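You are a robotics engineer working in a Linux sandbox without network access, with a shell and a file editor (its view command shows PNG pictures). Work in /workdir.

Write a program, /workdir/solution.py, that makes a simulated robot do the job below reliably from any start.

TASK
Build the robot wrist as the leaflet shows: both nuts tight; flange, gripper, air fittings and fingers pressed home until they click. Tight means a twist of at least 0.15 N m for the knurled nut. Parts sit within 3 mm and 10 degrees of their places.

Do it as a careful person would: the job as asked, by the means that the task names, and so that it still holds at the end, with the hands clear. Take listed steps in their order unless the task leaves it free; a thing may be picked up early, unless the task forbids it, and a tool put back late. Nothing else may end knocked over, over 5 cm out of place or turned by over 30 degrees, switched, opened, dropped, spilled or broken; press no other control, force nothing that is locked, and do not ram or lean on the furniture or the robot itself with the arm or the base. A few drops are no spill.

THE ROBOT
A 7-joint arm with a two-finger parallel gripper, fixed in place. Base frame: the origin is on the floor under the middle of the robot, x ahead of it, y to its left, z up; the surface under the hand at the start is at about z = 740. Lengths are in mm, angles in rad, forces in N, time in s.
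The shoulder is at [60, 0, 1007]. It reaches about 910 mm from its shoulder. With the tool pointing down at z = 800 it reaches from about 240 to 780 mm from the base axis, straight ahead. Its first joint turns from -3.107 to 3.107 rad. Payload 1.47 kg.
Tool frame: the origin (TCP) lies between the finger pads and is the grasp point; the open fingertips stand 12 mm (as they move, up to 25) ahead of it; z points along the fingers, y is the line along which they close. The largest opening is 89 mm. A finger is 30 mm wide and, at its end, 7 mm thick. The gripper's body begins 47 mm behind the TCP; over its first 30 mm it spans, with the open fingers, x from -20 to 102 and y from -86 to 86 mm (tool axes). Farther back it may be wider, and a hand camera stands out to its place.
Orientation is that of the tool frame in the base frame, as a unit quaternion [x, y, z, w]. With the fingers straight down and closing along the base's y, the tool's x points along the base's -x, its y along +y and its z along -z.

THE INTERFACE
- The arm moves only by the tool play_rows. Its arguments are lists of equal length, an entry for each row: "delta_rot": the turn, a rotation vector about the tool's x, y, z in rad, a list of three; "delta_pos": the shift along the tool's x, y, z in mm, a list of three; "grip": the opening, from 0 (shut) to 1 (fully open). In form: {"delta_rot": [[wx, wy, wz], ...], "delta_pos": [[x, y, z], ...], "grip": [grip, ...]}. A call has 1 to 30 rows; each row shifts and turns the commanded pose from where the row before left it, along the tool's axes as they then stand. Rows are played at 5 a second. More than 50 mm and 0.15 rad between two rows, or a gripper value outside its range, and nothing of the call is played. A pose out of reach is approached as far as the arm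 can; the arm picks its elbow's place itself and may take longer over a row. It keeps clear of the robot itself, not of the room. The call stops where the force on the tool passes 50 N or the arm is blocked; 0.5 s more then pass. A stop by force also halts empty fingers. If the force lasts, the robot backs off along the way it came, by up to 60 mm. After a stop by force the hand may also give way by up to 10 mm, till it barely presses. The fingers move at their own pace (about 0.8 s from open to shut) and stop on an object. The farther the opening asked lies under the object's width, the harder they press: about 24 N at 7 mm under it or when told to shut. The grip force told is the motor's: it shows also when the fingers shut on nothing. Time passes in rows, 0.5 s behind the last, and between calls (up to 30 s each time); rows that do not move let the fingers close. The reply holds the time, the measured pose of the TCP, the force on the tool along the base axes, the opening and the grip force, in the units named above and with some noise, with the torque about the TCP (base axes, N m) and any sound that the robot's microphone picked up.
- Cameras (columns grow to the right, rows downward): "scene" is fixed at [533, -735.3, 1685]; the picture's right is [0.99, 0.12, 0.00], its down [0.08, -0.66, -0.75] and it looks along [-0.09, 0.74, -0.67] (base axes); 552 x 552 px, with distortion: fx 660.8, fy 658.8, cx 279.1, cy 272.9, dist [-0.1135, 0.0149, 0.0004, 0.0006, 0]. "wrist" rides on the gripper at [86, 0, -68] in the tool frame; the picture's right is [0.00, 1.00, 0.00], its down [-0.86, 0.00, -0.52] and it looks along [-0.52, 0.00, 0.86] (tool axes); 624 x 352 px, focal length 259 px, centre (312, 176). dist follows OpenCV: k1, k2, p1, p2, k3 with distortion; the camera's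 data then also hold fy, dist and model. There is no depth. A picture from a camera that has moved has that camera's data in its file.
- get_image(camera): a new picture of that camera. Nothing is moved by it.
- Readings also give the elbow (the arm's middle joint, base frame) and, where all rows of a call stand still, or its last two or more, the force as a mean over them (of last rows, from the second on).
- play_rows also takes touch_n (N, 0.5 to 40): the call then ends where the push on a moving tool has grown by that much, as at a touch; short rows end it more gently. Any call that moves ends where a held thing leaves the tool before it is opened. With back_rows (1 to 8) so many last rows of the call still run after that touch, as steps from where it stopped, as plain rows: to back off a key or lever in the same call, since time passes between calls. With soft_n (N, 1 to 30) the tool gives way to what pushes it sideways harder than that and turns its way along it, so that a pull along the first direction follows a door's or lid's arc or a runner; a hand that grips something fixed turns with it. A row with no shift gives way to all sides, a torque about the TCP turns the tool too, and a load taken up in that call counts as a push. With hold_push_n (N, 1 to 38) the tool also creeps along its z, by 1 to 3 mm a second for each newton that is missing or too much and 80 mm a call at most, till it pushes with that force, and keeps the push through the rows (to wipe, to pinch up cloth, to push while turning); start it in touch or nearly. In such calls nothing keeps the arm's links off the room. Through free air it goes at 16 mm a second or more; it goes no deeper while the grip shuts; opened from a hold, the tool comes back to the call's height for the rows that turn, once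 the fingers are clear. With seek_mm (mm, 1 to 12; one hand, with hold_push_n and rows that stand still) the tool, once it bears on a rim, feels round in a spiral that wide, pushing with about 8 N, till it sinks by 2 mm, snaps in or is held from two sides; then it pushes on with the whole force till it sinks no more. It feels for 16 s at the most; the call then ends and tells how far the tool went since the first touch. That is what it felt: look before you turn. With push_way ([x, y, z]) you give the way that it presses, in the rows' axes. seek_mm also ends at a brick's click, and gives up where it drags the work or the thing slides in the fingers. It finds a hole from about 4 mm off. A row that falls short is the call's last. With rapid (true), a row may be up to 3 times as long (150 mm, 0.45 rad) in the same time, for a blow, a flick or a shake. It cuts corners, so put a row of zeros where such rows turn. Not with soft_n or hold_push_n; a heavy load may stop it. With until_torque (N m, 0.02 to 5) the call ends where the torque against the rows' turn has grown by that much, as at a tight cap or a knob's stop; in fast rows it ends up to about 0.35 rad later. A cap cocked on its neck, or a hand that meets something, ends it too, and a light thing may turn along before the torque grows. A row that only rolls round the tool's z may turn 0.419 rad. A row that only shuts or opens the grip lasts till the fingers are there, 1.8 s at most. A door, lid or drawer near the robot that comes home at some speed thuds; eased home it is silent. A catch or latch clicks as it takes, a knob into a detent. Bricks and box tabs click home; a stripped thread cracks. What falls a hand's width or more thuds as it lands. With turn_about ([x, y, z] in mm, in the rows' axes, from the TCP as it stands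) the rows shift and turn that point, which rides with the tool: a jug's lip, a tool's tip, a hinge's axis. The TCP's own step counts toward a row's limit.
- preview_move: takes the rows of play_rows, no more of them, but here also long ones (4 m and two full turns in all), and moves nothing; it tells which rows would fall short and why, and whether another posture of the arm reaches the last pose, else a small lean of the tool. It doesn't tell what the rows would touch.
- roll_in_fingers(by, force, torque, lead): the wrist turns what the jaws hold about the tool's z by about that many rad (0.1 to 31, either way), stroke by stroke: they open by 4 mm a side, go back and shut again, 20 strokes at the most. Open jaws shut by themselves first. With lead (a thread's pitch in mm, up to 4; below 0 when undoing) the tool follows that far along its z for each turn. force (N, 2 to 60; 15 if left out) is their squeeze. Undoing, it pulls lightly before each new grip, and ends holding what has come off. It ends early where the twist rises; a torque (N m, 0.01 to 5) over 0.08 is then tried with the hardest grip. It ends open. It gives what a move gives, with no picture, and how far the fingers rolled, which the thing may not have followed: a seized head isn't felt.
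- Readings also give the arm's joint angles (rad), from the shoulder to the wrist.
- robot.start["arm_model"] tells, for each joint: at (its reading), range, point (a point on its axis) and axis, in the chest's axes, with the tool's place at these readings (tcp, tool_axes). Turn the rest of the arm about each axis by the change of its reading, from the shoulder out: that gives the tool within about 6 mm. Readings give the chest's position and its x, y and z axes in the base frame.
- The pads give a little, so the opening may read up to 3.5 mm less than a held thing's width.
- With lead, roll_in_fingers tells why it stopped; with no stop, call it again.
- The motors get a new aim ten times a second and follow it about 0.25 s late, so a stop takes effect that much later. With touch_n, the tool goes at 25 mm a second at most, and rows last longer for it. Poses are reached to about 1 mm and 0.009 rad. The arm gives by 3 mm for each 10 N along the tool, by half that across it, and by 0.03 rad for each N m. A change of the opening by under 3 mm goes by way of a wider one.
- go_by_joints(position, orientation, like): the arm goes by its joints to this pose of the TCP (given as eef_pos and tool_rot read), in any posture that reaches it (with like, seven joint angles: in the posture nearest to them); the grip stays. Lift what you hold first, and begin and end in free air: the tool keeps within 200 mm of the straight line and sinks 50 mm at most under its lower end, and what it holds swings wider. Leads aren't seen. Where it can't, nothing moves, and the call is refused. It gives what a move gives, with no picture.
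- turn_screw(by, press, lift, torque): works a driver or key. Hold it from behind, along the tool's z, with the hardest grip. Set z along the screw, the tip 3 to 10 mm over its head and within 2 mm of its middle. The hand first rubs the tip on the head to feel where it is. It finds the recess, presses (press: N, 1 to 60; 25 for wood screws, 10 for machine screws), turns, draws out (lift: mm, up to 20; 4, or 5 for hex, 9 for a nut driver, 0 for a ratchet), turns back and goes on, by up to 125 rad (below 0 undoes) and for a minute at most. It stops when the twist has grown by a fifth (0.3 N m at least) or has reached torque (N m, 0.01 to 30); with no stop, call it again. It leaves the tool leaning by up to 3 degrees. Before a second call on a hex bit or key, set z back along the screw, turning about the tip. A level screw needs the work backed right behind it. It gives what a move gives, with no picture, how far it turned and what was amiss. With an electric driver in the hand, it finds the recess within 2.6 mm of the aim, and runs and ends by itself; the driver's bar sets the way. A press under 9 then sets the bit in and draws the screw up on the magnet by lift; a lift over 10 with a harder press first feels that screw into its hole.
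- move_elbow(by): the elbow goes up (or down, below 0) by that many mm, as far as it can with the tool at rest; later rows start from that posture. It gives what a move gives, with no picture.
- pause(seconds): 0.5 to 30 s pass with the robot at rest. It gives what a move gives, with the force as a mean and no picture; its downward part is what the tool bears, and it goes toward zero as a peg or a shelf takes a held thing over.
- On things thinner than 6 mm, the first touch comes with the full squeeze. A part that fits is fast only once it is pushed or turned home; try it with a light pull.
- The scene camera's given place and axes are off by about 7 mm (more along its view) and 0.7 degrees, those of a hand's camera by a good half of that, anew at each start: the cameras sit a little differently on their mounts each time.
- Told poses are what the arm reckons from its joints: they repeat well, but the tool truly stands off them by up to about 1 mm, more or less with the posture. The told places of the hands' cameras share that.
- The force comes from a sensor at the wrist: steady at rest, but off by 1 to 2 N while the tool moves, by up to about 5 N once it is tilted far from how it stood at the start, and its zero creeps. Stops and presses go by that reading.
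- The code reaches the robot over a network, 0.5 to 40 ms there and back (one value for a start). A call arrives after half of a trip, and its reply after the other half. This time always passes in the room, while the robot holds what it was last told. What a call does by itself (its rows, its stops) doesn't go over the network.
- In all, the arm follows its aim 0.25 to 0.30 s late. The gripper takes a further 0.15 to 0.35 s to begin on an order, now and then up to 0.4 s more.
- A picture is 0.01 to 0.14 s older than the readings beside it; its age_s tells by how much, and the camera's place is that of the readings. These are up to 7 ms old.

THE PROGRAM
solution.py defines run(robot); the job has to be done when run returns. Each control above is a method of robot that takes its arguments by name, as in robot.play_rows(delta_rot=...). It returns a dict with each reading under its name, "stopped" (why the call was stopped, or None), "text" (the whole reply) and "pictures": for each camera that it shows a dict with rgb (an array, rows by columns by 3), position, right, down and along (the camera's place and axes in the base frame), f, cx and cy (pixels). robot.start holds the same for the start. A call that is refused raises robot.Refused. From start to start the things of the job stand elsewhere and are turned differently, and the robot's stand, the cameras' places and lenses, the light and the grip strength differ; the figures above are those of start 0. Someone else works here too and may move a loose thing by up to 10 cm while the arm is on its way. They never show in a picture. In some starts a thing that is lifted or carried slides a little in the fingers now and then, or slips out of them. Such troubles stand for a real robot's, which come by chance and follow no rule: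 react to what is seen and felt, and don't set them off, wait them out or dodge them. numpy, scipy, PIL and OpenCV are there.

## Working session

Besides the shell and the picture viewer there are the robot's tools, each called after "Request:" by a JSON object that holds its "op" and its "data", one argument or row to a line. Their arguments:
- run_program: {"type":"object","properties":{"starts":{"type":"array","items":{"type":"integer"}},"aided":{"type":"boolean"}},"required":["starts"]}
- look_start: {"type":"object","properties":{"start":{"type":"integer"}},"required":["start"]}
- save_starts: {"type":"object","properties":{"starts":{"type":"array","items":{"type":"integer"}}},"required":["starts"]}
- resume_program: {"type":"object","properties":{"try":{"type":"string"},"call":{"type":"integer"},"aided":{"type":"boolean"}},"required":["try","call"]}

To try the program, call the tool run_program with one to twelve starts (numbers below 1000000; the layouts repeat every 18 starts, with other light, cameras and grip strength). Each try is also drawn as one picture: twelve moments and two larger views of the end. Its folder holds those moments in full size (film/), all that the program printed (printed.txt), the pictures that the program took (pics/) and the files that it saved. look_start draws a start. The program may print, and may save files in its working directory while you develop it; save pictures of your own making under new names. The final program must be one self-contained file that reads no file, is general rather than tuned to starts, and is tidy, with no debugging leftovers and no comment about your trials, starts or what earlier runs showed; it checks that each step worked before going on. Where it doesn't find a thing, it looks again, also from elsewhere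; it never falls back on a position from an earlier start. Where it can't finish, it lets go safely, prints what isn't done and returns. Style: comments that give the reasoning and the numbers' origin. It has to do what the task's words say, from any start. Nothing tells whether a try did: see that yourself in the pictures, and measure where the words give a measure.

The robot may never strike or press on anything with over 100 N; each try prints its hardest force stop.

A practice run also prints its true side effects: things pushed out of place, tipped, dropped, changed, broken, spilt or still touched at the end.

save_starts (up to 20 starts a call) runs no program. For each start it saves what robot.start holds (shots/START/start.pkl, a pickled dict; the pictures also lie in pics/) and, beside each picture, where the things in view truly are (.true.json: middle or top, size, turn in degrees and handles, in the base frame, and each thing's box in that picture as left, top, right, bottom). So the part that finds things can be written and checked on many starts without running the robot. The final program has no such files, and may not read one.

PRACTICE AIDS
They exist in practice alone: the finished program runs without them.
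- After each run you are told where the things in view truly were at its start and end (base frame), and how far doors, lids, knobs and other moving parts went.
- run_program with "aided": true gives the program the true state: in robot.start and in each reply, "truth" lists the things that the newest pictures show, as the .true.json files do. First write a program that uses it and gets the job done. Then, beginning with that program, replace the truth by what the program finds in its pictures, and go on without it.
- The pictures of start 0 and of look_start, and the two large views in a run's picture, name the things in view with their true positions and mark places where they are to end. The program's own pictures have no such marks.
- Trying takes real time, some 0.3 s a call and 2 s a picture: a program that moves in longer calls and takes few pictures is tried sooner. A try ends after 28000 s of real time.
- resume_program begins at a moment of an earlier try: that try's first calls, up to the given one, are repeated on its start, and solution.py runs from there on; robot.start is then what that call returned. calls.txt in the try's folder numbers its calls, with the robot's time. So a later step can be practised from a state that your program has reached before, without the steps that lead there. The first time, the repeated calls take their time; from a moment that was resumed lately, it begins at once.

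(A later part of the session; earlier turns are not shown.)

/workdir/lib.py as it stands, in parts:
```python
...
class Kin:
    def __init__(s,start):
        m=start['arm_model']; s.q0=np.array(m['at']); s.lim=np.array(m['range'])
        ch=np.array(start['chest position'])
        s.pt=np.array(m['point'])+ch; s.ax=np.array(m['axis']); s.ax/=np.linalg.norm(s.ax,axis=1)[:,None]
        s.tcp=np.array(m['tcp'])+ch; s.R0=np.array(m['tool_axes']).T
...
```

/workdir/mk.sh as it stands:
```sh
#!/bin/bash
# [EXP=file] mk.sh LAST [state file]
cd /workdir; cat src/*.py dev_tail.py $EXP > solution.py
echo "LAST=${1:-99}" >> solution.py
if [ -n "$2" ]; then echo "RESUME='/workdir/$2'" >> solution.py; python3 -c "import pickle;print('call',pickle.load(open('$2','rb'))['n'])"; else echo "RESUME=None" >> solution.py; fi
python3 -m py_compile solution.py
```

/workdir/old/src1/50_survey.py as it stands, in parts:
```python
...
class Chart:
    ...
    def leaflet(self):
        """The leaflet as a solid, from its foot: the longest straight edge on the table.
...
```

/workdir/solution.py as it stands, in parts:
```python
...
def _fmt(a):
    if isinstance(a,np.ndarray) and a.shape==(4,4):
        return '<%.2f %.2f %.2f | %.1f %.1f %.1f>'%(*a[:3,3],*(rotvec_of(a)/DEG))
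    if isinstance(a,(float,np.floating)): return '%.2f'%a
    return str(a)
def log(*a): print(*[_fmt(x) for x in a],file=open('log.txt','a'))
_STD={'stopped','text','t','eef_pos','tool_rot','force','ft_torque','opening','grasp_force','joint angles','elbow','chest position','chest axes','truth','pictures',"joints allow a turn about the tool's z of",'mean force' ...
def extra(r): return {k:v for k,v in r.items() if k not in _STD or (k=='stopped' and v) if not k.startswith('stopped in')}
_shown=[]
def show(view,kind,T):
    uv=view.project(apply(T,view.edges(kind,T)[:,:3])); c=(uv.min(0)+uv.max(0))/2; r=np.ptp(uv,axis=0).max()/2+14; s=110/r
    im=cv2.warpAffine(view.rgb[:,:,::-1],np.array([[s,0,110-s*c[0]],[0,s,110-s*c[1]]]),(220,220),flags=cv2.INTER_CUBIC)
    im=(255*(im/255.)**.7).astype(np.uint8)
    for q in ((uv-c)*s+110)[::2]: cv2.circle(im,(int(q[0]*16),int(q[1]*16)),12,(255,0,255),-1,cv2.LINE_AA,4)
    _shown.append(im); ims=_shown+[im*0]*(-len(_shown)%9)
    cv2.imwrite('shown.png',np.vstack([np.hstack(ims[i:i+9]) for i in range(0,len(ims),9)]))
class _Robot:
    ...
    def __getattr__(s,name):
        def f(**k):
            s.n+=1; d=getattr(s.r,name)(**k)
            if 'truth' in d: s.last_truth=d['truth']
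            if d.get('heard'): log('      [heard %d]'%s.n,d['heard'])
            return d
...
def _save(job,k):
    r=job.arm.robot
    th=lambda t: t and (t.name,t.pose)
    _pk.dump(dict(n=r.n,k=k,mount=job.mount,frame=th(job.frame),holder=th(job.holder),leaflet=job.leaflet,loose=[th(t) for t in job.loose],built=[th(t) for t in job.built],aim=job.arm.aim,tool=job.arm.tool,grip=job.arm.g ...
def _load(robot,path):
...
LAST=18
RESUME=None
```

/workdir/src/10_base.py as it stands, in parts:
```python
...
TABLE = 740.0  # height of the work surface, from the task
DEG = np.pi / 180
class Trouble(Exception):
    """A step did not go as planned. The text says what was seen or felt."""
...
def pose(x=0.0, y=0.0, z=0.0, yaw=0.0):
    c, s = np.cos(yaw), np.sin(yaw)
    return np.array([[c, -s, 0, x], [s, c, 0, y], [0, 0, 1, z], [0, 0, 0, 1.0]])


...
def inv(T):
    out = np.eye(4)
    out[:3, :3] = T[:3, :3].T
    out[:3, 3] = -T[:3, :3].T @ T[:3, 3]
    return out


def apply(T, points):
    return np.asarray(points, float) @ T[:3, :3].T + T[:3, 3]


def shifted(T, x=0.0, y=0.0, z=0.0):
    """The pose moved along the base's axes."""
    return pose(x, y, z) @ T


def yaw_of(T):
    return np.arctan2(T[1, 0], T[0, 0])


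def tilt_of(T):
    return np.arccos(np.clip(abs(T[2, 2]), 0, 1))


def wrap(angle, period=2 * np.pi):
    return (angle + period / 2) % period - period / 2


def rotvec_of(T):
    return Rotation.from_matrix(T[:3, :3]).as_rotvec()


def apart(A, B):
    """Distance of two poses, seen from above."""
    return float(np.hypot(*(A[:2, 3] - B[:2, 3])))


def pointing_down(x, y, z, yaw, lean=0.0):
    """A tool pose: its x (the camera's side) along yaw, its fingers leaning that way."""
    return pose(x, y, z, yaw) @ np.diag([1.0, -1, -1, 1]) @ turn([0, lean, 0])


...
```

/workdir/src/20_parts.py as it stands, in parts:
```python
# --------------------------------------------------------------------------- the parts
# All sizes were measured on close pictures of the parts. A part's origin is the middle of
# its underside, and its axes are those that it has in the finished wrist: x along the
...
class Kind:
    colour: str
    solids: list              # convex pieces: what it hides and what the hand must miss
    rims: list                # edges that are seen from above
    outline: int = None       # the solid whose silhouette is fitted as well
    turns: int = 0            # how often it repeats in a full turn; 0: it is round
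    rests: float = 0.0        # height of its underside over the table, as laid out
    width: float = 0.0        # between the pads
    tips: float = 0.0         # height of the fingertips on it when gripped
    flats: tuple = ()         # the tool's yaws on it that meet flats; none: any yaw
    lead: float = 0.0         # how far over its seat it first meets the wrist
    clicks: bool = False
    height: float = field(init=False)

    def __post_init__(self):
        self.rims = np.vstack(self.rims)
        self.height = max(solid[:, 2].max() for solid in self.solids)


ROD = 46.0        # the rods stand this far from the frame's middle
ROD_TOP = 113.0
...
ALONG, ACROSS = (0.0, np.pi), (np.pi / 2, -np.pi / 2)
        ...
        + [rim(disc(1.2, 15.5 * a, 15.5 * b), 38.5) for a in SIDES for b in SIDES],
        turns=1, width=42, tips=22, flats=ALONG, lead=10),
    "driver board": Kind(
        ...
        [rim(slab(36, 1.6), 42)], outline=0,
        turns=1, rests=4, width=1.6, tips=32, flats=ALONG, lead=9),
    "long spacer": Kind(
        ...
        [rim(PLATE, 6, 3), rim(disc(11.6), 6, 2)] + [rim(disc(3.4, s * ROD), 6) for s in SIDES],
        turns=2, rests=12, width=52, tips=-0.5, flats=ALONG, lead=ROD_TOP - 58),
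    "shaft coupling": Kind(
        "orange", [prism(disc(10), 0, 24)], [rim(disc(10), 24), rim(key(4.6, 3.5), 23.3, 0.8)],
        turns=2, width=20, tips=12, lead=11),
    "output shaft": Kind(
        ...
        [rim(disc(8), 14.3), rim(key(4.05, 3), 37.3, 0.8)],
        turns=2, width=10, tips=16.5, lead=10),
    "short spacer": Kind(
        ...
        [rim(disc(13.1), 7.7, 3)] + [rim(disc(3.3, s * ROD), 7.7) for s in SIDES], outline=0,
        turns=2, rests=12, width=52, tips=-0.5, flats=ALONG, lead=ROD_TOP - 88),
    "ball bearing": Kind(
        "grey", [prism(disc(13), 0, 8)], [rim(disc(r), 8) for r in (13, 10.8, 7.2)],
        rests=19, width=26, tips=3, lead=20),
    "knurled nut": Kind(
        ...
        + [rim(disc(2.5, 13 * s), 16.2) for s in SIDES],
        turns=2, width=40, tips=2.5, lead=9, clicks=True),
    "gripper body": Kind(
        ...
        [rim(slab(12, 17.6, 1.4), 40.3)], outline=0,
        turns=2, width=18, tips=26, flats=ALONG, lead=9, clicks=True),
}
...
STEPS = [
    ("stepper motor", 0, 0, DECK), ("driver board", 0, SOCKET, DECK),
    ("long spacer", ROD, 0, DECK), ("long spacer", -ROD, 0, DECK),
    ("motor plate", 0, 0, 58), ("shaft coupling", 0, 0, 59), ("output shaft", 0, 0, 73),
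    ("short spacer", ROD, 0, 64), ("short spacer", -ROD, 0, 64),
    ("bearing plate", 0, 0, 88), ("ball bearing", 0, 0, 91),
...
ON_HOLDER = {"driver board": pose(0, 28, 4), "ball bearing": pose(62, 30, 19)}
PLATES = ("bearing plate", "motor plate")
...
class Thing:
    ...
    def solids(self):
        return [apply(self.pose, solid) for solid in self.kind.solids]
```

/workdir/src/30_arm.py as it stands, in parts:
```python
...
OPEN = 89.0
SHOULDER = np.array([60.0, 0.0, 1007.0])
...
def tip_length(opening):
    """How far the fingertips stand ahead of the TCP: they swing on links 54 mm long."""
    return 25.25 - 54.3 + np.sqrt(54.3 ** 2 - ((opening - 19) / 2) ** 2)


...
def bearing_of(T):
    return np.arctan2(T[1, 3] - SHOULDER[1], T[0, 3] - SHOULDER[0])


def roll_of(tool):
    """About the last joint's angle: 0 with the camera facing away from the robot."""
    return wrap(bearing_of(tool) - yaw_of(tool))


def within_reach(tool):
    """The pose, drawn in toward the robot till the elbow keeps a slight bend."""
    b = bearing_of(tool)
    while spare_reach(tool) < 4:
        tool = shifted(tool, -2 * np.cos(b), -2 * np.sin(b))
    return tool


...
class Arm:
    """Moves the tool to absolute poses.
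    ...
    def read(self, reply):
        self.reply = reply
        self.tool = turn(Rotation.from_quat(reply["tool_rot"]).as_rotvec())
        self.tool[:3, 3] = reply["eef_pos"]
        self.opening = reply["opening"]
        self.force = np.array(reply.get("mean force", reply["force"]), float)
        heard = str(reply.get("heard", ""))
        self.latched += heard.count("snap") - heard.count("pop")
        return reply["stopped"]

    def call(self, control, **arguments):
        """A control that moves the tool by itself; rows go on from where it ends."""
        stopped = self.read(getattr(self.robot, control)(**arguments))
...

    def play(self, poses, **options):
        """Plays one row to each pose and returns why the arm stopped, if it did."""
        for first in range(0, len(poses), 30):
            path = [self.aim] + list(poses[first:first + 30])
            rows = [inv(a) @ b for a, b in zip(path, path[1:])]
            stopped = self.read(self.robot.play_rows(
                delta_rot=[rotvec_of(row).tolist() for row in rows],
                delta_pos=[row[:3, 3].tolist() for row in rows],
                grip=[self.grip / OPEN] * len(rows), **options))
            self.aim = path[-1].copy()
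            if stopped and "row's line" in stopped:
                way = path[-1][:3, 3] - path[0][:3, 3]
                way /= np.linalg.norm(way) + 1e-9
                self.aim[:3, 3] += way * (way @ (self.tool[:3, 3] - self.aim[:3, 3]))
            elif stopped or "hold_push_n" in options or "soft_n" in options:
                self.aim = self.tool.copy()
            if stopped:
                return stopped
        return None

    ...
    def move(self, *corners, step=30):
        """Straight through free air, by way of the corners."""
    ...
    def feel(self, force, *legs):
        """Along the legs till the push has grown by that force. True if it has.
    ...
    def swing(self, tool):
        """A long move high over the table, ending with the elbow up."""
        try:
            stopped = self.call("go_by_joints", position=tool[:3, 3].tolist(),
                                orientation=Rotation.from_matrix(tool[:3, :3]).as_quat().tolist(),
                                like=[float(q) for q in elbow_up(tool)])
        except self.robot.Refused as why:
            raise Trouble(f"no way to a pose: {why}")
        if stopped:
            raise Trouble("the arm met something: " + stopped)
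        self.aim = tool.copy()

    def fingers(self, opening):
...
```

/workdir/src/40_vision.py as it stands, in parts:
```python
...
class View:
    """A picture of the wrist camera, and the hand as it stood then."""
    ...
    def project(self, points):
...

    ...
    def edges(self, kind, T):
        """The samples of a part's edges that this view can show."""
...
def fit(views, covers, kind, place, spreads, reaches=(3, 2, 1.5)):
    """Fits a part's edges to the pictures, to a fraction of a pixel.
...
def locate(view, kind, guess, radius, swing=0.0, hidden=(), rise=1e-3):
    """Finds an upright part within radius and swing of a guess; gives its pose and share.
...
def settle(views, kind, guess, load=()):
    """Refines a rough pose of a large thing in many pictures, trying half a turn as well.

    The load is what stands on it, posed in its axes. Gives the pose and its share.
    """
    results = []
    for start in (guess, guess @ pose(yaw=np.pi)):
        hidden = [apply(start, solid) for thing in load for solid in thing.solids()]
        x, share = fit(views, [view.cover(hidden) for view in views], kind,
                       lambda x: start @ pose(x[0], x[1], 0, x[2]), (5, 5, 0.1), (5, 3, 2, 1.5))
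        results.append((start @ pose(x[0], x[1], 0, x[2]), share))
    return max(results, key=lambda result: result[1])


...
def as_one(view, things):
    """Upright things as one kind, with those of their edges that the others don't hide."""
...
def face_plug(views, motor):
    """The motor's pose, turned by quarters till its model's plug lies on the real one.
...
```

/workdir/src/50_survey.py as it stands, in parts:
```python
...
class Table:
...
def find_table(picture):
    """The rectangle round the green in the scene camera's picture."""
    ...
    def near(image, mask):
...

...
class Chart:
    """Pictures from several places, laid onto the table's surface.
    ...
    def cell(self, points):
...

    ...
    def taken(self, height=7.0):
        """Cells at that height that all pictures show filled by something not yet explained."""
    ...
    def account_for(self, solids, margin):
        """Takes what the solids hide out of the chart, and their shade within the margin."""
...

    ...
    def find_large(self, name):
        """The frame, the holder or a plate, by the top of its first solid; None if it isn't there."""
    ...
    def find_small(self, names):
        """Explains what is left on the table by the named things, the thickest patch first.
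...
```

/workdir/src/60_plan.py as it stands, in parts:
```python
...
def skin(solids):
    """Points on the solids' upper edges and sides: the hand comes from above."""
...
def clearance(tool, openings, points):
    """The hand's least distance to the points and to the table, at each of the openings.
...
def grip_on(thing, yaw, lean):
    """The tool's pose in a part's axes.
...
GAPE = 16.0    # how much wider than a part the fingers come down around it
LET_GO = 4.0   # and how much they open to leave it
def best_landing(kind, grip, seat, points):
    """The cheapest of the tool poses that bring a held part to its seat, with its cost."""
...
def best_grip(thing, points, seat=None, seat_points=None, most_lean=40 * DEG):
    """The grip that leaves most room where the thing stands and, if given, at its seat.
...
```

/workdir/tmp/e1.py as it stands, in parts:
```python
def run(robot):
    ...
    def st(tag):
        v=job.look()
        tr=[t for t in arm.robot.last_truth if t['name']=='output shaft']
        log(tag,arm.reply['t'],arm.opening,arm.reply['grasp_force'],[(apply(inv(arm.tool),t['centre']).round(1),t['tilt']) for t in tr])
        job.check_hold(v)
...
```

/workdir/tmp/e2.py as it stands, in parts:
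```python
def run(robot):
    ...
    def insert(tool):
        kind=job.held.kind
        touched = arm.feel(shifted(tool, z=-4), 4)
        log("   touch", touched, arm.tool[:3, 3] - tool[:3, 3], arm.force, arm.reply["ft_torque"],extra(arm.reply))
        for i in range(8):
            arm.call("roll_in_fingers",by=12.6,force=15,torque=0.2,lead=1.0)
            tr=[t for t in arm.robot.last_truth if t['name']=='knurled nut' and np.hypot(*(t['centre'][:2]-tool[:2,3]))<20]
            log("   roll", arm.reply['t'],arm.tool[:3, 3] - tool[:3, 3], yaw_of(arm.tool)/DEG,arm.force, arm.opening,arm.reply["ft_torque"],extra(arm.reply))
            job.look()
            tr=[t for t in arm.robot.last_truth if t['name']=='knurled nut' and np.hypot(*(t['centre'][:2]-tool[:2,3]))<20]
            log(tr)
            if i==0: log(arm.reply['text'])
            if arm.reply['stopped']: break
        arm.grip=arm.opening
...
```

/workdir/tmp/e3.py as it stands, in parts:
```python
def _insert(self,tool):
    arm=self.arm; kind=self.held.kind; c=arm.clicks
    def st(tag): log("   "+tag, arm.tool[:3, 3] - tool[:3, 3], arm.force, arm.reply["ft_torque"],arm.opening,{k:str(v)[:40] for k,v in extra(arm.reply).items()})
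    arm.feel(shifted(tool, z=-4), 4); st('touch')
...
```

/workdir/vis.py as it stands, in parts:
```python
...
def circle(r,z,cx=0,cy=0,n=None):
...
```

```bash
cd /workdir && cat > src/70_job.py <<'EOF'
# ----------------------------------------------------------------------------- the job

CAMERA = np.array([86.0, 0.0, -68.0])  # in the tool's axes, from the task
ATTEMPTS = 5
TOUCH = 4.0     # N; the force reading is off by up to 2 N while the tool moves
SEATED = 1.6    # mm over its seat; a part that is stuck at the mouth stands 5 or more over it
THREAD = 6.0    # a nut slides down its rod to this far over its seat; the pitch is 1 mm
TIGHT = 0.25    # N m: the task's 0.15, and a margin for the sensor


class Job:
    def __init__(self, robot):
        self.arm = Arm(robot)
        self.mount = np.zeros(6)
        self.table = self.frame = self.holder = self.rest = self.leaflet = None
        self.views, self.sweeps = [], 0  # the last survey's pictures; surveys begun
        self.charted = False             # whether what is known of the table can be trusted
        self.on_holder = dict(ON_HOLDER)
        self.loose, self.strays = [], []  # parts still to be fitted; what else is in the way
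        self.built = []                  # fitted parts, posed in the frame's axes
        self.twist = 0.0                 # how far the play of its keys has let the flange turn
        self.held = self.grip = None     # the part in the hand, and the tool in its axes

    # -- what is where

    def look(self):
        picture = self.arm.robot.get_image(camera="wrist")["pictures"]["wrist"]
        return View(picture, self.arm, self.mount)

    def stack(self):
        return [Thing(part.name, self.frame.pose @ part.pose) for part in self.built]

    def obstacles(self, but=None):
        things = [self.frame, self.holder, self.rest, self.leaflet] + self.stack() + self.loose + self.strays
        return skin(solids_of(thing for thing in things if thing is not but))

    def in_hand(self):
        return self.held and Thing(self.held.name, self.arm.tool @ inv(self.grip))

    # -- getting about

    def aloft(self, tool):
        """The pose raised till hand and load pass 18 mm over the wrist as it stands."""
        top = max([TABLE + ROD_TOP] + [solid[:, 2].max() for solid in solids_of(self.stack())])
        points = [(-15, 0, 25), (15, 0, 25), (104, 0, -47)]
        if self.held:
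            points += list(apply(inv(self.grip), np.vstack(self.held.kind.solids)))
        return within_reach(shifted(tool, z=max(0, top + 18 - apply(tool, points)[:, 2].min())))

    def drawn_in(self, tool):
        """The pose drawn in so far that the hand can swing and roll before the leaflet."""
        points = skin(solids_of([self.leaflet]))
        high = points[points[:, 2] > tool[2, 3] - 60]
        limit = np.hypot(*(high[:, :2] - SHOULDER[:2]).T).min(initial=2000) - 110
        excess, b = max(0, np.hypot(*(tool[:2, 3] - SHOULDER[:2])) - limit), bearing_of(tool)
        return shifted(tool, -excess * np.cos(b), -excess * np.sin(b))

    def rise(self):
        aim, up = self.arm.aim, self.aloft(self.arm.aim)
        self.arm.move(within_reach(shifted(aim, z=min(50, up[2, 3] - aim[2, 3]))), up, self.drawn_in(up))

    def travel(self, tool):
        """Up, over and down to the pose."""
        over = self.aloft(tool)
        self.rise()
        self.arm.swing(self.drawn_in(over))
        self.arm.move(over, within_reach(shifted(tool, z=min(40, over[2, 3] - tool[2, 3]))), tool)

    def freed(self, tool):
        """The pose, raised till the open hand has room there."""
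        points = self.obstacles()
        while clearance(within_reach(tool), [OPEN], points) < 12 and tool[2, 3] < 1050:
            tool = shifted(tool, z=10)
        return within_reach(tool)

    def vantage(self, thing, like):
        """A pose, turned like the given one, with the camera almost straight over a thing."""
        lean = np.arcsin(like[2, 0])
        points = np.vstack(thing.solids())
        tool = like.copy()
        tool[2, 3] = points[:, 2].max() + 38 + 15 * abs(np.sin(lean))
        eye = apply(tool, CAMERA)
        # Straight down is at the picture's upper edge, so the camera stands a little beyond.
        out = pose(yaw=yaw_of(like))[:2, 0]
        beyond = 14 + np.ptp(points[:, :2] @ out) / 2 - (eye[2] - points[:, 2].max()) * np.sin(lean)
        tool[:2, 3] += points[:, :2].mean(0) + out * beyond - eye[:2]
        return self.freed(tool)

    # -- the survey

    def sweep(self):
        """Pictures along the table, by turns of its front and of its back, anew each time.

        The table is to fill each picture, since dark floor in it would overexpose the
        table. From 330 mm up the camera sees 450 mm across it and 800 along it.
        """
        arm, front = self.arm, self.table.front
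        arm.grip = 0
        self.rise()
        places = np.linspace(-1, 1, 11) * (self.table.length / 2 - 180) + (0, 40, -40)[self.sweeps % 3]
        if apply(inv(front), arm.aim[:3, 3])[1] > 0:
            places = places[::-1]
        self.sweeps += 1
        views = []
        for k, y in enumerate(places, self.sweeps):
            x, lean = ((270, 42), (180, 31))[k % 2]
            tool = pointing_down(0, 0, 0, yaw_of(front), lean * DEG)
            tool[:3, 3] = apply(front, [x, y, 330]) - apply(tool, CAMERA)
            arm.swing(self.aloft(tool))
            arm.move(arm.aim)
            views.append(self.look())
        return views

    def calibrate(self, views):
        chart = Chart(views, self.table)
        self.find_leaflet(chart)
        frame = chart.find_large("frame")
        if not frame:
            raise Trouble("the wrist frame is not in sight")
        close = []
        for roll in np.radians([135, 45, -45, -135]):
            self.travel(self.freed(pointing_down(*frame.pose[:2, 3], TABLE + ROD_TOP + 45,
                                                 bearing_of(frame.pose) - roll)))
            close.append(self.look())
        mount, share = calibrate(close, views, frame.pose)
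        log("mount", mount[:3], mount[3:] / DEG, share)
        if share < 0.55:
            raise Trouble("the pictures of the wrist frame don't agree")
        self.mount = mount

    def find_leaflet(self, chart):
        self.leaflet = chart.find_leaflet() or self.leaflet
        if self.leaflet:
            chart.account_for(self.leaflet.solids(), 16)
        elif self.sweeps < 3:
            raise Trouble("the leaflet, which the hand must miss, is not in sight")

    def find_base(self, chart, name, load):
        """The frame or the holder, with the load on it taken out of the chart."""
        thing = chart.find_large(name)
        if thing:
            thing.pose, share = settle(self.views, thing.kind, thing.pose, load)
            log("   settled", thing.pose, share)
        if not thing or share < 0.4:
            raise Trouble(f"the {name} is not in sight")
        chart.account_for(thing.solids() + [apply(thing.pose, s) for s in solids_of(load)], 12)
        return thing

    def find_plates(self, chart, names):
        """The plates lie side by side on a rest, 81 mm apart, unless one has been moved."""
        plates = [plate for plate in map(chart.find_large, names) if plate]
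        if len(plates) == 2 and abs(apart(plates[0].pose, plates[1].pose) - 81) < 8:
            a, b = (plate.pose[:2, 3] for plate in plates)
            self.rest = Thing("plate rest", pose(*(a + b) / 2, TABLE, np.arctan2(*(a - b)[::-1]) + np.pi / 2))
        for plate in plates:
            if self.rest and apart(plate.pose, self.rest.pose) > 70:
                plate.pose[2, 3] = TABLE
        chart.account_for(solids_of(plates + [self.rest]), 12)
        return plates

    def survey(self):
        """Finds everything on the table anew."""
        if not self.table:
            self.table = find_table(self.arm.robot.get_image(camera="scene")["pictures"]["scene"])
        self.views = self.sweep()
        if not self.mount.any():
            self.calibrate(self.views)
        self.take_stock()

    def take_stock(self):
        chart = Chart(self.views, self.table)
        self.find_leaflet(chart)
        self.frame = self.find_base(chart, "frame", self.built)
        waiting = [Thing(*item) for item in self.on_holder.items()]
        self.holder = self.find_base(chart, "holder", waiting)
        names = [step[0] for step in STEPS[len(self.built):] if step[0] not in self.on_holder]
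        plates = self.find_plates(chart, [name for name in PLATES if name in names])
        small, self.strays = chart.find_small([name for name in names if name not in PLATES])
        self.loose = plates + small + [Thing(t.name, self.holder.pose @ t.pose) for t in waiting]
        self.charted = True
        log_stock(self, chart)

    # -- picking

    def inspect(self, thing, like):
        """Finds the thing's exact pose in a close picture."""
        kind = thing.kind
        self.arm.grip = OPEN
        self.travel(self.vantage(thing, like))
        view = self.look()
        # The survey tells how the long things lie; a key's turn shows only from near.
        known = thing.name in PLATES or thing.name in self.on_holder or not kind.turns
        swing = 8 * DEG if known else np.pi / 4 if thing.name == "stepper motor" else np.pi / 2
        found, share = locate(view, kind, thing.pose, 9, swing)
        log("   seen", inv(thing.pose) @ found, share)
        show(view, kind, found)
        if share < 0.5:
            raise Trouble("it is not where it was")
        thing.pose = face_plug(self.views + [view], found) if thing.name == "stepper motor" else found

    def pick(self, thing, seat):
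        arm, kind = self.arm, thing.kind
        points = self.obstacles(but=thing)
        grip = best_grip(thing, points, seat, points)
        like = thing.pose @ (grip_on(thing, 0, 0) if grip is None else grip)
        # Looked at with the hand turned as for the grip, the camera's errors are the same
        # here and at the seat, and cancel.
        for _ in range(2):
            self.inspect(thing, like)
            grip = best_grip(thing, points, seat, points)
            if grip is None:
                raise Trouble("there is no room to grip it")
            tool, looked = thing.pose @ grip, like
            like = tool
            if np.linalg.norm(rotvec_of(inv(looked) @ tool)) < 35 * DEG:
                break
        log("   grip: lean", np.arcsin(tool[2, 0]) / DEG, "roll", roll_of(tool) / DEG, "room", clearance(tool, (kind.width, kind.width + GAPE), points))
        self.come_down(tool, kind, kind.width + GAPE)
        arm.fingers(0)
        log("   gripped", arm.opening, arm.reply["grasp_force"], arm.force, inv(tool) @ arm.tool)
        if not self.fits_grip(kind):
            raise Trouble(f"the fingers shut to {arm.opening} mm")
        # The pads have centred the part, and turned its flats parallel to themselves.
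        part = inv(arm.tool) @ thing.pose
        if kind.flats:
            part = part @ pose(yaw=wrap(yaw_of(inv(part)), np.pi))
        part[1, 3] = 0
        self.held, self.grip = thing, inv(part)
        self.loose.remove(thing)
        self.on_holder.pop(thing.name, None)

    def come_down(self, tool, kind, opening):
        """Brings the open fingers down around a part."""
        arm = self.arm
        arm.grip = opening
        above = shifted(tool, z=kind.height - kind.tips + 8)
        level = arm.aim[2, 3] - above[2, 3]
        arm.move(within_reach(shifted(above, z=max(0, level))), above)
        if arm.feel(TOUCH, (tool, 3)):
            raise Trouble("the fingers met something on their way down")

    def fits_grip(self, kind):
        """Whether the fingers hold something of the part's width; the pads give by 3.5 mm."""
        return max(0.6, kind.width - 3.5) < self.arm.opening < kind.width + 2

    def check_hold(self, view):
        """Measures how far the part has slid down in the fingers, and allows for it."""
        kind, part = self.held.kind, self.in_hand().pose
        if not self.fits_grip(kind):
            raise Trouble("it has slipped out of the fingers")
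        cover, results = view.cover(fingers=False), []
        for start in np.arange(0, kind.height - kind.tips, 2.0):
            x, share = fit([view], [cover], kind, lambda x: part @ pose(z=x[0] - start), [1.0])
            results.append((share - 0.05 * (abs(start - x[0]) > 1.5), start - x[0]))
        share, slide = max(results)
        log("   in hand", slide, share, self.arm.opening, np.array(results).T.round(2).tolist())
        show(view, kind, part @ pose(z=-slide))
        if share > 0.3 and abs(slide) > 1:
            self.grip = pose(z=slide) @ self.grip

    # -- fitting

    def refind_frame(self, view):
        """The frame stands loose, so it is measured anew before each part goes in."""
        hidden, things = solids_of([self.in_hand()]), [self.frame] + self.stack()
        found, share = locate(view, as_one(view, things), self.frame.pose, 0, hidden=hidden)
        if share < 0.5:
            found, share = locate(view, as_one(view, things), self.frame.pose, 10, 6 * DEG, hidden)
        log("   frame", inv(self.frame.pose) @ found, share)
        log_frame(self, view, found, hidden)
        if share < 0.4:
            raise Trouble("the wrist frame is not where it was")
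        self.frame.pose = found

    def put(self, place):
        arm, kind = self.arm, self.held.kind
        cost, tool = best_landing(kind, self.grip, self.frame.pose @ place, self.obstacles())
        log("   landing", cost, roll_of(tool) / DEG, clearance(tool, (kind.width, kind.width + LET_GO), self.obstacles()))
        goal = inv(self.frame.pose) @ tool @ inv(self.grip)
        # The hand stops short, so that the camera sees the seat past what it holds.
        aside = pose(yaw=yaw_of(tool))[:2, :2] @ [-45, 65 if self.held.name in PLATES else 0]
        self.travel(self.aloft(shifted(tool, *aside)))
        view = self.look()
        self.check_hold(view)
        self.refind_frame(view)
        lift = THREAD if self.held.name == "knurled nut" else 0
        self.insert(shifted(self.frame.pose @ goal, z=lift), kind.lead - lift)
        arm.fingers(kind.width + LET_GO)
        self.built.append(Thing(self.held.name, place))
        self.held = None

    def lower(self, seat, lead):
        """Lowers the part till it touches, slowly at the mouth and at the seat.

        Returns how high over its seat it has stopped.
        """
        tool = seat @ self.grip
        now = self.arm.aim[2, 3] - tool[2, 3]
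        legs = [(lead + 3, 5), (lead - 3, 1), (3, 4), (-3, 1)]
        self.arm.feel(TOUCH, *[(shifted(tool, z=z), step) for z, step in legs if z < now])
        if not self.fits_grip(self.held.kind):
            raise Trouble("it has slipped out of the fingers")
        log("   touch", (inv(self.frame.pose) @ self.in_hand().pose)[:3, 3] - (inv(self.frame.pose) @ seat)[:3, 3], self.arm.force)
        return self.in_hand().pose[2, 3] - seat[2, 3]

    def push(self, force, **options):
        down = -self.arm.aim[2, :3]
        self.arm.play([self.arm.aim] * 5, hold_push_n=force, push_way=down.tolist(), **options)
        log("   push", force, options, (inv(self.frame.pose) @ self.in_hand().pose)[:3, 3], self.arm.force, extra(self.arm.reply))

    def insert(self, seat, lead):
        """Feels the held part into its seat."""
        arm, kind = self.arm, self.held.kind
        latched = arm.latched
        # If it won't go in, it is tried again turned by what moves its key by 0.5 or 1 mm.
        for shift in (0, 0.5, -0.5, 1, -1) if kind.turns else (0, 0, 0):
            aim = seat @ pose(yaw=shift / kind.key)
            over = shifted(aim @ self.grip, z=lead + 3)
            if arm.aim[2, 3] < over[2, 3]:
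                arm.move(shifted(arm.aim, z=over[2, 3] - arm.aim[2, 3]), over, step=10)
            else:
                arm.move(within_reach(shifted(over, z=arm.aim[2, 3] - over[2, 3])),
                         shifted(over, z=min(15, arm.aim[2, 3] - over[2, 3])))
            height = self.lower(aim, lead)
            while height > SEATED:
                self.push(8, seek_mm=3)
                part = self.in_hand().pose
                if part[2, 3] - seat[2, 3] > height - 1.5:
                    break
                height = part[2, 3] - seat[2, 3]
                if height > SEATED:
                    height = self.lower(shifted(part, z=-height), min(lead, height))
            if height > SEATED:
                self.check_hold(self.look())
                height = self.in_hand().pose[2, 3] - seat[2, 3]
            if height < SEATED + 1 or kind.clicks and arm.latched > latched:
                break
        else:
            raise Trouble(f"it stops {height:.0f} mm over its seat")
        # Much more than 16 N would push the part up between the pads.
        for force in (10, 16):
            if arm.latched < latched + kind.clicks:
                self.push(force)

    def tighten(self):
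        """Screws the last nut down till the twist rises, and once more to be sure of it."""
        arm, nut = self.arm, self.stack()[-1]
        kind = nut.kind
        if tilt_of(arm.aim) > 2 * DEG or apart(arm.aim, nut.pose) > 2:
            nut.pose = shifted(nut.pose, z=THREAD)
            grip = pointing_down(0, 0, kind.tips + tip_length(kind.width), 0)
            _, tool = best_landing(kind, grip, nut.pose, self.obstacles())
            self.travel(self.aloft(tool))
            self.come_down(tool, kind, kind.width + 8)
        axis = arm.aim[:2, 3].copy()
        for _ in range(8):
            stopped = arm.call("roll_in_fingers", by=31, force=15, torque=TIGHT, lead=1.0)
            arm.grip = arm.opening
            height = arm.tool[2, 3] - tip_length(kind.width) - kind.tips - self.stack()[-1].pose[2, 3]
            log("   roll", arm.reply["t"], arm.tool[:2, 3] - axis, height, arm.opening, extra(arm.reply))
            if stopped and "torque asked" in stopped and arm.reply["fingers rolled"] < 1:
                return
            arm.move(pointing_down(*axis, arm.aim[2, 3], yaw_of(arm.aim)))
        raise Trouble("it doesn't come tight")

    def check_fitted(self):
        """Sees from above that the last part has stayed in its seat."""
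        arm, part = self.arm, self.stack()[-1]
        arm.move(self.aloft(arm.aim))
        arm.grip = OPEN
        arm.move(self.aloft(self.vantage(part, arm.aim)))
        view = self.look()
        self.refind_frame(view)
        part = self.stack()[-1]
        found, share = locate(view, part.kind, part.pose, 2, 8 * DEG)
        log("   fitted", inv(part.pose) @ found, share, "latched", arm.latched)
        show(view, part.kind, found)
        if part.name in ("tool flange", "gripper body") and share > 0.5:
            self.twist += yaw_of(inv(part.pose) @ found)
            self.built[-1].pose = self.built[-1].pose @ pose(yaw=yaw_of(inv(part.pose) @ found))

    # -- one step after the other

    def let_go(self):
        """Puts what the hand still holds back where it came from, and opens the fingers."""
        arm, thing = self.arm, self.held
        if thing and self.fits_grip(thing.kind):
            self.travel(shifted(thing.pose @ self.grip, z=25))
            self.lower(thing.pose, 8)
        self.held = None
        arm.fingers(arm.opening + 8)

    def add(self, name, x, y, z):
        if not self.charted:
            self.survey()
        thing = next((thing for thing in self.loose if thing.name == name), None)
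        if not thing:
            raise Trouble("it is not in sight")
        place = pose(yaw=self.twist) @ pose(x, y, z)
        self.pick(thing, self.frame.pose @ place)
        self.put(place)

    def persist(self, name, action, *arguments):
        """Does something; if that goes wrong, lets go, looks round and tries again."""
        for attempts_left in reversed(range(ATTEMPTS)):
            try:
                return action(*arguments)
            except Trouble as why:
                print(f"{name}: {why}")
                log("TROUBLE", name, why)
                self.charted = False
                self.let_go()
                if not attempts_left:
                    raise

    def step(self, name, *place):
        self.persist(name, self.add, name, *place)
        if name == "knurled nut":
            self.persist(name, self.tighten)
        self.persist(name, self.check_fitted)


EOF
python3 - <<'EOF'
s=open('/workdir/src/20_parts.py').read()
s=s.replace('''        return [apply(self.pose, solid) for solid in self.kind.solids]
''','''        return [apply(self.pose, solid) for solid in self.kind.solids]


def solids_of(things):
    return [solid for thing in things if thing for solid in thing.solids()]
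''')
s=s.replace('''    clicks: bool = False
''','''    key: float = 1.0          # how far from its axis it is held against turning there
    clicks: bool = False
''')
for a,b in [("flats=ALONG, lead=10)","flats=ALONG, lead=10, key=21)"),("tips=32, flats=ALONG, lead=9)","tips=32, flats=ALONG, lead=9, key=18)"),("lead=ROD_TOP - 58)","lead=ROD_TOP - 58, key=ROD)"),("lead=11)","lead=10, key=4)"),("tips=16.5, lead=10)","tips=16.5, lead=10, key=4)"),("lead=ROD_TOP - 88)","lead=ROD_TOP - 88, key=ROD)"),("tips=2.5, lead=9,","tips=2.5, lead=9, key=4,"),("lead=7,","lead=7, key=13,"),("tips=26, flats=ALONG, lead=9,","tips=26, flats=ALONG, lead=8, key=6,"),("tips=3, lead=20)","tips=3, lead=12)")]:
    assert s.count(a)==1,a
    s=s.replace(a,b)
open('/workdir/src/20_parts.py','w').write(s)
s=open('/workdir/src/40_vision.py').read()
s=s.replace("for thing in load for solid in thing.solids()]","for solid in solids_of(load)]")
open('/workdir/src/40_vision.py','w').write(s)
s=open('/workdir/src/30_arm.py').read()
s=s.replace('''        except self.robot.Refused as why:
            raise Trouble(f"no way to a pose: {why}")
''','''        except self.robot.Refused as why:
            log("REFUSED", tool, why)
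            return self.move(tool)
''')
open('/workdir/src/30_arm.py','w').write(s)
EOF
cat > dev_tail.py <<'EOF'

# ===== development tail =====
import pickle as _pk, os as _os, time as _time, traceback as _tb, copy as _copy
np.set_printoptions(precision=2,suppress=True,linewidth=200)
def _fmt(a):
    if isinstance(a,np.ndarray) and a.shape==(4,4):
        return '<%.2f %.2f %.2f | %.1f %.1f %.1f>'%(*a[:3,3],*(rotvec_of(a)/DEG))
    if isinstance(a,(float,np.floating)): return '%.2f'%a
    return str(a)
_LOG=['log.txt']
def log(*a): print(*[_fmt(x) for x in a],file=open(_LOG[0],'a'))
_STD={'stopped','text','t','eef_pos','tool_rot','force','ft_torque','opening','grasp_force','joint angles','elbow','chest position','chest axes','truth','pictures',"joints allow a turn about the tool's z of",'mean force'}
def extra(r): return {k:(v[:70] if isinstance(v,str) else v) for k,v in r.items() if k not in _STD or (k=='stopped' and v) if not k.startswith('stopped in')}
_shown=[]
def show(view,kind,T):
    uv=view.project(apply(T,view.edges(kind,T)[:,:3])); c=(uv.min(0)+uv.max(0))/2; r=np.ptp(uv,axis=0).max()/2+14; s=80/r
    im=cv2.warpAffine(view.rgb[:,:,::-1],np.array([[s,0,80-s*c[0]],[0,s,80-s*c[1]]]),(160,160),flags=cv2.INTER_CUBIC)
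    im=(255*(im/255.)**.7).astype(np.uint8)
    for q in ((uv-c)*s+80)[::2]: cv2.circle(im,(int(q[0]*16),int(q[1]*16)),10,(255,0,255),-1,cv2.LINE_AA,4)
    cv2.putText(im,str(_R[0].n if _R else ''),(2,12),0,.4,(0,255,255))
    _shown.append(im); ims=_shown+[im*0]*(-len(_shown)%12)
    cv2.imwrite('shown.png',np.vstack([np.hstack(ims[i:i+12]) for i in range(0,len(ims),12)]))
def log_frame(job,view,found,hidden):
    f=Thing('frame',found); st=[Thing(p.name,found@p.pose) for p in job.built]
    a,sa=locate(view,f.kind,found,0,hidden=hidden+solids_of(st)); out=['      base only',inv(found)@a,sa]
    if st:
        k=as_one(view,[f]+st); k.rims=k.rims[k.rims[:,2]>max(29,k.rims[:,2].max()-35)]
        if len(k.rims):
            a,sa=locate(view,k,found,0,hidden=hidden); out+=['top only',inv(found)@a,sa]
    log(*out)
def log_stock(job,chart,name=None):
    im=np.dstack([60*chart.top+150*chart.taken()]*3).astype(np.uint8); im[(chart.top>0)&~np.any([l.open for l in chart.layers],0)]=(80,0,0)
    for f in job.loose+job.strays+[job.frame,job.holder,job.rest,job.leaflet]:
        if not f: continue
        for s in f.solids()[:2]: cv2.polylines(im,[chart.cell(s[:len(s)//2]).round().astype(np.int32)],1,(255,0,255) if f in job.strays else (0,0,255))
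        cv2.putText(im,'%s%.0f'%(f.name.split()[0][:2]+f.name.split()[-1][0],getattr(f,'share',0)*100),tuple(chart.cell(f.pose[:3,3]).astype(int)+[4,-4]),0,.33,(0,255,0))
    job.chart_im=im
    if _R: cv2.imwrite('chart%d.png'%job.sweeps,im)
    miss=[s[0] for s in STEPS[len(job.built):]]
    for t in job.loose: miss.remove(t.name)
    job.miss=miss
    log('STOCK missing',miss,'strays',[t.name for t in job.strays],'least %.2f'%min([getattr(t,'share',1) for t in job.loose]+[1]),'cpu %.0f'%_time.process_time())
_R=[]
class _Robot:
    def __init__(s,robot,n=0): s.r=robot; s.n=n; s.Refused=robot.Refused; s.start=robot.start; s.last_truth=[]; _R[:]=[s]
    def __getattr__(s,name):
        def f(**k):
            s.n+=1; d=getattr(s.r,name)(**k)
            if 'truth' in d: s.last_truth=d['truth']
            if d.get('heard'): log('      [heard %d]'%s.n,d['heard'])
            if d.get('stopped') and 'touch_n' not in k and 'hold_push_n' not in k and name!='roll_in_fingers': log('      [stopped %d]'%s.n,d['stopped'])
            return d
        return f
def _save(job,k):
    th=lambda t: (t.name,t.pose)
    d={a:(('T',th(b)) if isinstance(b,Thing) else ('L',[th(t) for t in b]) if a in('loose','strays','built') else ('B',vars(b)) if isinstance(b,Table) else ('V',b)) for a,b in vars(job).items() if a not in('arm','views','chart_im')}
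    _pk.dump(dict(n=job.arm.robot.n,k=k,job=d,arm={a:b for a,b in vars(job.arm).items() if a not in('robot','reply')},reply={a:b for a,b in job.arm.reply.items() if a!='pictures'}),open('state%02d.pkl'%k,'wb'))
def _load(robot,path):
    s=_pk.load(open(path,'rb')); r=_Robot(robot,s['n']); r.start=s['reply']; job=Job(r)
    for a,(t,b) in s['job'].items(): setattr(job,a,Thing(*b) if t=='T' else [Thing(*x) for x in b] if t=='L' else Table(**b) if t=='B' else b)
    vars(job.arm).update(s['arm'])
    return job,s['k']
def _truth(job,name):
    out=[]
    for t in job.arm.robot.last_truth:
        p=apply(inv(job.frame.pose),t['centre'])
        if t['name']==name and np.hypot(*p[:2])<80: out.append(p.round(1).tolist()+[round(wrap(t['yaw']-yaw_of(job.frame.pose)/DEG,360)),t['tilt']])
    return out
def run(robot):
    job,k0=_load(robot,RESUME) if RESUME else (Job(_Robot(robot)),0)
    try:
        if LAST<0: job.survey(); _save(job,0); return
        for k in range(k0,min(len(STEPS),LAST+1)):
            _save(job,k); log('STEP',k,STEPS[k][0],'call',job.arm.robot.n,'t',job.arm.reply['t'])
            job.step(*STEPS[k])
            if job.arm.robot.last_truth: log('   truth',_truth(job,STEPS[k][0]))
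        _save(job,k+1); log('END latched',job.arm.latched,'t',job.arm.reply['t'])
    except Exception:
        log('FAILED',_tb.format_exc())
EOF
./mk.sh -1 && echo ok
```

```text
ok
```

Request:
{"op": "run_program", "data": {
  "starts": [0,9,14,16],
  "aided": true
}}

```text
start 0: the program ran to its end; ended at 62 s after 51 calls; force stops 0; side effects: none; picture: runs/018_start0/film.png
truly, at the start (base frame, mm): wrist frame middle [440.0, 162.0, 796.0], turned 145.0 degrees; stepper motor middle [506.0, 291.0, 765.0], turned 115.0 degrees; driver board middle [326.0, 527.0, 765.0], turned -45.0 degrees; long spacer middle [475.0, 464.0, 759.0], turned -118.0 degrees; short spacer middle [214.0, 483.0, 752.0], turned -89.0 degrees; long spacer middle [181.0, 633.0, 759.0], turned -113.0 degrees; short spacer middle [605.0, 362.0, 752.0], turned -126.0 degrees; motor plate middle [639.0, 109.0, 755.0], turned -44.0 degrees; bearing plate middle [695.0, 167.0, 756.0], turned -44.0 degrees; shaft coupling middle [617.0, 321.0, 752.0], turned -38.0 degrees; output shaft middle [390.0, 629.0, 759.0], turned -24.0 degrees; ball bearing middle [373.0, 486.0, 763.0], turned -45.0 degrees; knurled nut middle [575.0, 23.0, 747.0], turned -81.0 degrees; knurled nut middle [586.0, -85.0, 747.0], turned 57.0 degrees; tool flange middle [583.0, 236.0, 749.0], turned 39.0 degrees; gripper body middle [123.0, 347.0, 755.0], turned 160.0 degrees
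truly, at the end (base frame, mm): wrist frame middle [440.0, 162.0, 796.0], turned 145.0 degrees; stepper motor middle [506.0, 291.0, 765.0], turned 115.0 degrees; driver board middle [326.0, 527.0, 765.0], turned -45.0 degrees; short spacer middle [214.0, 483.0, 752.0], turned -89.0 degrees; long spacer middle [181.0, 633.0, 759.0], turned -113.0 degrees; short spacer middle [605.0, 362.0, 752.0], turned -126.0 degrees; motor plate middle [639.0, 109.0, 755.0], turned -44.0 degrees; bearing plate middle [695.0, 167.0, 756.0], turned -44.0 degrees; shaft coupling middle [617.0, 321.0, 752.0], turned -38.0 degrees; knurled nut middle [575.0, 23.0, 747.0], turned -81.0 degrees; knurled nut middle [586.0, -85.0, 747.0], turned 57.0 degrees; tool flange middle [583.0, 236.0, 749.0], turned 39.0 degrees; gripper body middle [123.0, 347.0, 755.0], turned 160.0 degrees; gripper finger middle [281.0, 322.0, 761.0], turned -129.0 degrees; gripper finger middle [550.0, 432.0, 761.0], turned 172.0 degrees; air fitting middle [121.0, 608.0, 750.0], turned 53.0 degrees

start 9: the program ran to its end; ended at 61 s after 51 calls; force stops 0; side effects: none; picture: runs/018_start9/film.png
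truly, at the start (base frame, mm): wrist frame middle [492.0, 225.0, 796.0], turned -46.0 degrees; stepper motor middle [303.0, 239.0, 765.0], turned -176.0 degrees; driver board middle [344.0, 490.0, 765.0], turned -57.0 degrees; long spacer middle [421.0, 145.0, 759.0], turned -118.0 degrees; short spacer middle [105.0, 553.0, 752.0], turned -154.0 degrees; long spacer middle [396.0, 641.0, 759.0], turned -138.0 degrees; short spacer middle [347.0, 311.0, 752.0], turned -20.0 degrees; motor plate middle [603.0, 40.0, 755.0], turned -49.0 degrees; bearing plate middle [663.0, 93.0, 756.0], turned -49.0 degrees; shaft coupling middle [278.0, 376.0, 752.0], turned 35.0 degrees; output shaft middle [433.0, 497.0, 759.0], turned -110.0 degrees; ball bearing middle [381.0, 440.0, 763.0], turned -57.0 degrees; knurled nut middle [452.0, 107.0, 747.0], turned 6.0 degrees; knurled nut middle [805.0, 83.0, 747.0], turned -20.0 degrees; tool flange middle [666.0, 247.0, 749.0], turned -26.0 degrees; gripper body middle [146.0, 461.0, 755.0], turned 33.0 degrees
truly, at the end (base frame, mm): wrist frame middle [492.0, 225.0, 796.0], turned -46.0 degrees; stepper motor middle [303.0, 239.0, 765.0], turned -176.0 degrees; driver board middle [344.0, 490.0, 765.0], turned -57.0 degrees; long spacer middle [421.0, 145.0, 759.0], turned -118.0 degrees; short spacer middle [105.0, 553.0, 752.0], turned -154.0 degrees; long spacer middle [396.0, 641.0, 759.0], turned -138.0 degrees; short spacer middle [347.0, 311.0, 752.0], turned -20.0 degrees; motor plate middle [603.0, 40.0, 755.0], turned -49.0 degrees; bearing plate middle [663.0, 93.0, 756.0], turned -49.0 degrees; shaft coupling middle [278.0, 376.0, 752.0], turned 35.0 degrees; output shaft middle [433.0, 497.0, 759.0],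 turned -110.0 degrees; ball bearing middle [381.0, 440.0, 763.0], turned -57.0 degrees; knurled nut middle [452.0, 107.0, 747.0], turned 6.0 degrees; knurled nut middle [805.0, 83.0, 747.0], turned -20.0 degrees; tool flange middle [666.0, 247.0, 749.0], turned -26.0 degrees; gripper body middle [146.0, 461.0, 755.0], turned 33.0 degrees

start 14: the program ran to its end; ended at 62 s after 51 calls; force stops 0; side effects: none; picture: runs/018_start14/film.png
truly, at the start (base frame, mm): wrist frame middle [455.0, -142.0, 796.0], turned -95.0 degrees; stepper motor middle [293.0, 379.0, 765.0], turned 150.0 degrees; driver board middle [516.0, 190.0, 765.0], turned -95.0 degrees; long spacer middle [352.0, 292.0, 759.0], turned -168.0 degrees; short spacer middle [295.0, -115.0, 752.0], turned -32.0 degrees; long spacer middle [266.0, 131.0, 759.0], turned 159.0 degrees; short spacer middle [509.0, 357.0, 752.0], turned 42.0 degrees; motor plate middle [509.0, -329.0, 755.0], turned -81.0 degrees; bearing plate middle [589.0, -317.0, 756.0], turned -81.0 degrees; shaft coupling middle [511.0, 47.0, 752.0], turned 110.0 degrees; output shaft middle [583.0, 186.0, 759.0], turned -122.0 degrees; ball bearing middle [515.0, 127.0, 763.0], turned -95.0 degrees; knurled nut middle [296.0, -359.0, 747.0], turned 148.0 degrees; knurled nut middle [425.0, -328.0, 747.0], turned 85.0 degrees; tool flange middle [607.0, -39.0, 749.0], turned -105.0 degrees; gripper body middle [344.0, 199.0, 755.0], turned 103.0 degrees
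truly, at the end (base frame, mm): wrist frame middle [455.0, -142.0, 796.0], turned -95.0 degrees; stepper motor middle [293.0, 379.0, 765.0], turned 150.0 degrees; long spacer middle [352.0, 292.0, 759.0], turned -168.0 degrees; short spacer middle [295.0, -115.0, 752.0], turned -32.0 degrees; long spacer middle [266.0, 131.0, 759.0], turned 159.0 degrees; motor plate middle [509.0, -329.0, 755.0], turned -81.0 degrees; bearing plate middle [589.0, -317.0, 756.0], turned -81.0 degrees; ball bearing middle [515.0, 127.0, 763.0], turned -95.0 degrees; knurled nut middle [296.0, -359.0, 747.0], turned 148.0 degrees; knurled nut middle [425.0, -328.0, 747.0], turned 85.0 degrees; tool flange middle [607.0, -39.0, 749.0], turned -105.0 degrees; gripper body middle [344.0, 199.0, 755.0], turned 103.0 degrees; gripper finger middle [407.0, -16.0, 761.0], turned -59.0 degrees; air fitting middle [298.0, -2.0, 750.0], turned 95.0 degrees; gripper finger middle [337.0, 34.0, 761.0], turned 152.0 degrees; plate rest middle [549.0, -323.0, 746.0], turned -81.0 degrees

start 16: the program ran to its end; ended at 65 s after 51 calls; force stops 0; side effects: none; picture: runs/018_start16/film.png
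truly, at the start (base frame, mm): wrist frame middle [655.0, 380.0, 796.0], turned -58.0 degrees; stepper motor middle [260.0, 605.0, 765.0], turned -55.0 degrees; driver board middle [462.0, 488.0, 765.0], turned -41.0 degrees; long spacer middle [455.0, 603.0, 759.0], turned -50.0 degrees; short spacer middle [342.0, 424.0, 752.0], turned -148.0 degrees; long spacer middle [452.0, 293.0, 759.0], turned 48.0 degrees; short spacer middle [530.0, 199.0, 752.0], turned -164.0 degrees; motor plate middle [721.0, 170.0, 755.0], turned -27.0 degrees; bearing plate middle [757.0, 241.0, 756.0], turned -27.0 degrees; shaft coupling middle [497.0, 315.0, 752.0], turned -95.0 degrees; output shaft middle [239.0, 530.0, 759.0], turned 4.0 degrees; ball bearing middle [511.0, 450.0, 763.0], turned -41.0 degrees; knurled nut middle [700.0, 19.0, 747.0], turned -68.0 degrees; knurled nut middle [885.0, 60.0, 747.0], turned 81.0 degrees; tool flange middle [560.0, 270.0, 749.0], turned -77.0 degrees; gripper body middle [232.0, 453.0, 755.0], turned 141.0 degrees
truly, at the end (base frame, mm): wrist frame middle [655.0, 380.0, 796.0], turned -58.0 degrees; stepper motor middle [260.0, 605.0, 765.0], turned -55.0 degrees; driver board middle [462.0, 488.0, 765.0], turned -41.0 degrees; long spacer middle [455.0, 603.0, 759.0], turned -50.0 degrees; short spacer middle [342.0, 424.0, 752.0], turned -148.0 degrees; long spacer middle [452.0, 293.0, 759.0], turned 48.0 degrees; short spacer middle [530.0, 199.0, 752.0], turned -164.0 degrees; motor plate middle [721.0, 170.0, 755.0], turned -27.0 degrees; bearing plate middle [757.0, 241.0, 756.0], turned -27.0 degrees; shaft coupling middle [497.0, 315.0, 752.0], turned -95.0 degrees; output shaft middle [239.0, 530.0, 759.0], turned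 4.0 degrees; knurled nut middle [700.0, 19.0, 747.0], turned -68.0 degrees; knurled nut middle [885.0, 60.0, 747.0], turned 81.0 degrees; tool flange middle [560.0, 270.0, 749.0], turned -77.0 degrees; gripper body middle [232.0, 453.0, 755.0], turned 141.0 degrees; gripper finger middle [399.0, 617.0, 761.0], turned -164.0 degrees
```

```bash
cd /workdir && for d in runs/018_*; do echo $d; cut -c1-150 $d/log.txt | grep -v large; done; python3 - <<'EOF'
import cv2,glob,numpy as np
im=[cv2.imread(x) for x in sorted(glob.glob('runs/018_*/chart1.png'))]
im=[cv2.resize(i,(480,790)) for i in im]
cv2.imwrite('tmp/a.png',np.hstack(im))
EOF
```

```text
runs/018_start0
   leaflet <632.65 419.40 740.00 | 0.0 0.0 50.3> 0.86
mount [-0.17  1.42  4.46] [ 0.3   0.11 -0.06] 0.89
   leaflet <624.08 424.93 740.00 | 0.0 0.0 50.3> 0.86
   settled <440.46 160.93 740.00 | 0.0 0.0 144.5> 0.87
   settled <308.69 508.43 740.00 | 0.0 0.0 -44.9> 0.88
STOCK missing [] strays [] least 0.52 cpu 30
runs/018_start14
   leaflet <670.91 -131.11 740.00 | 0.0 0.0 -2.9> 0.85
mount [-1.4   0.66  5.96] [ 0.04 -0.3   0.24] 0.93
   leaflet <668.91 -127.11 740.00 | 0.0 0.0 -2.9> 0.87
   settled <455.63 -141.86 740.00 | -0.0 -0.0 -95.1> 0.93
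   settled <490.91 192.06 740.00 | -0.0 -0.0 -95.1> 0.82
STOCK missing [] strays [] least 0.58 cpu 24
runs/018_start16
   leaflet <734.14 541.54 740.00 | 0.0 0.0 52.0> 0.86
mount [ 2.07  2.42 -0.29] [-0.24  0.15  0.01] 0.92
   leaflet <737.11 533.10 740.00 | 0.0 0.0 52.0> 0.86
   settled <654.67 380.49 740.00 | 0.0 0.0 -58.0> 0.92
   settled <445.32 468.46 740.00 | 0.0 0.0 -41.2> 0.86
STOCK missing [] strays [] least 0.64 cpu 31
runs/018_start9
   leaflet <631.82 405.75 740.00 | 0.0 0.0 49.0> 0.56
mount [-3.25  6.58 -4.27] [ 0.46 -0.24 -0.09] 0.91
   leaflet <621.99 412.91 740.00 | 0.0 0.0 49.0> 0.58
   settled <491.86 224.54 740.00 | 0.0 0.0 -46.4> 0.92
   settled <322.10 474.77 740.00 | 0.0 0.0 -56.7> 0.87
STOCK missing [] strays ['stepper motor', 'stepper motor', 'stepper motor', 'tool flange', 'stepper motor', 'stepper motor', 'tool flange', 'tool flan
```

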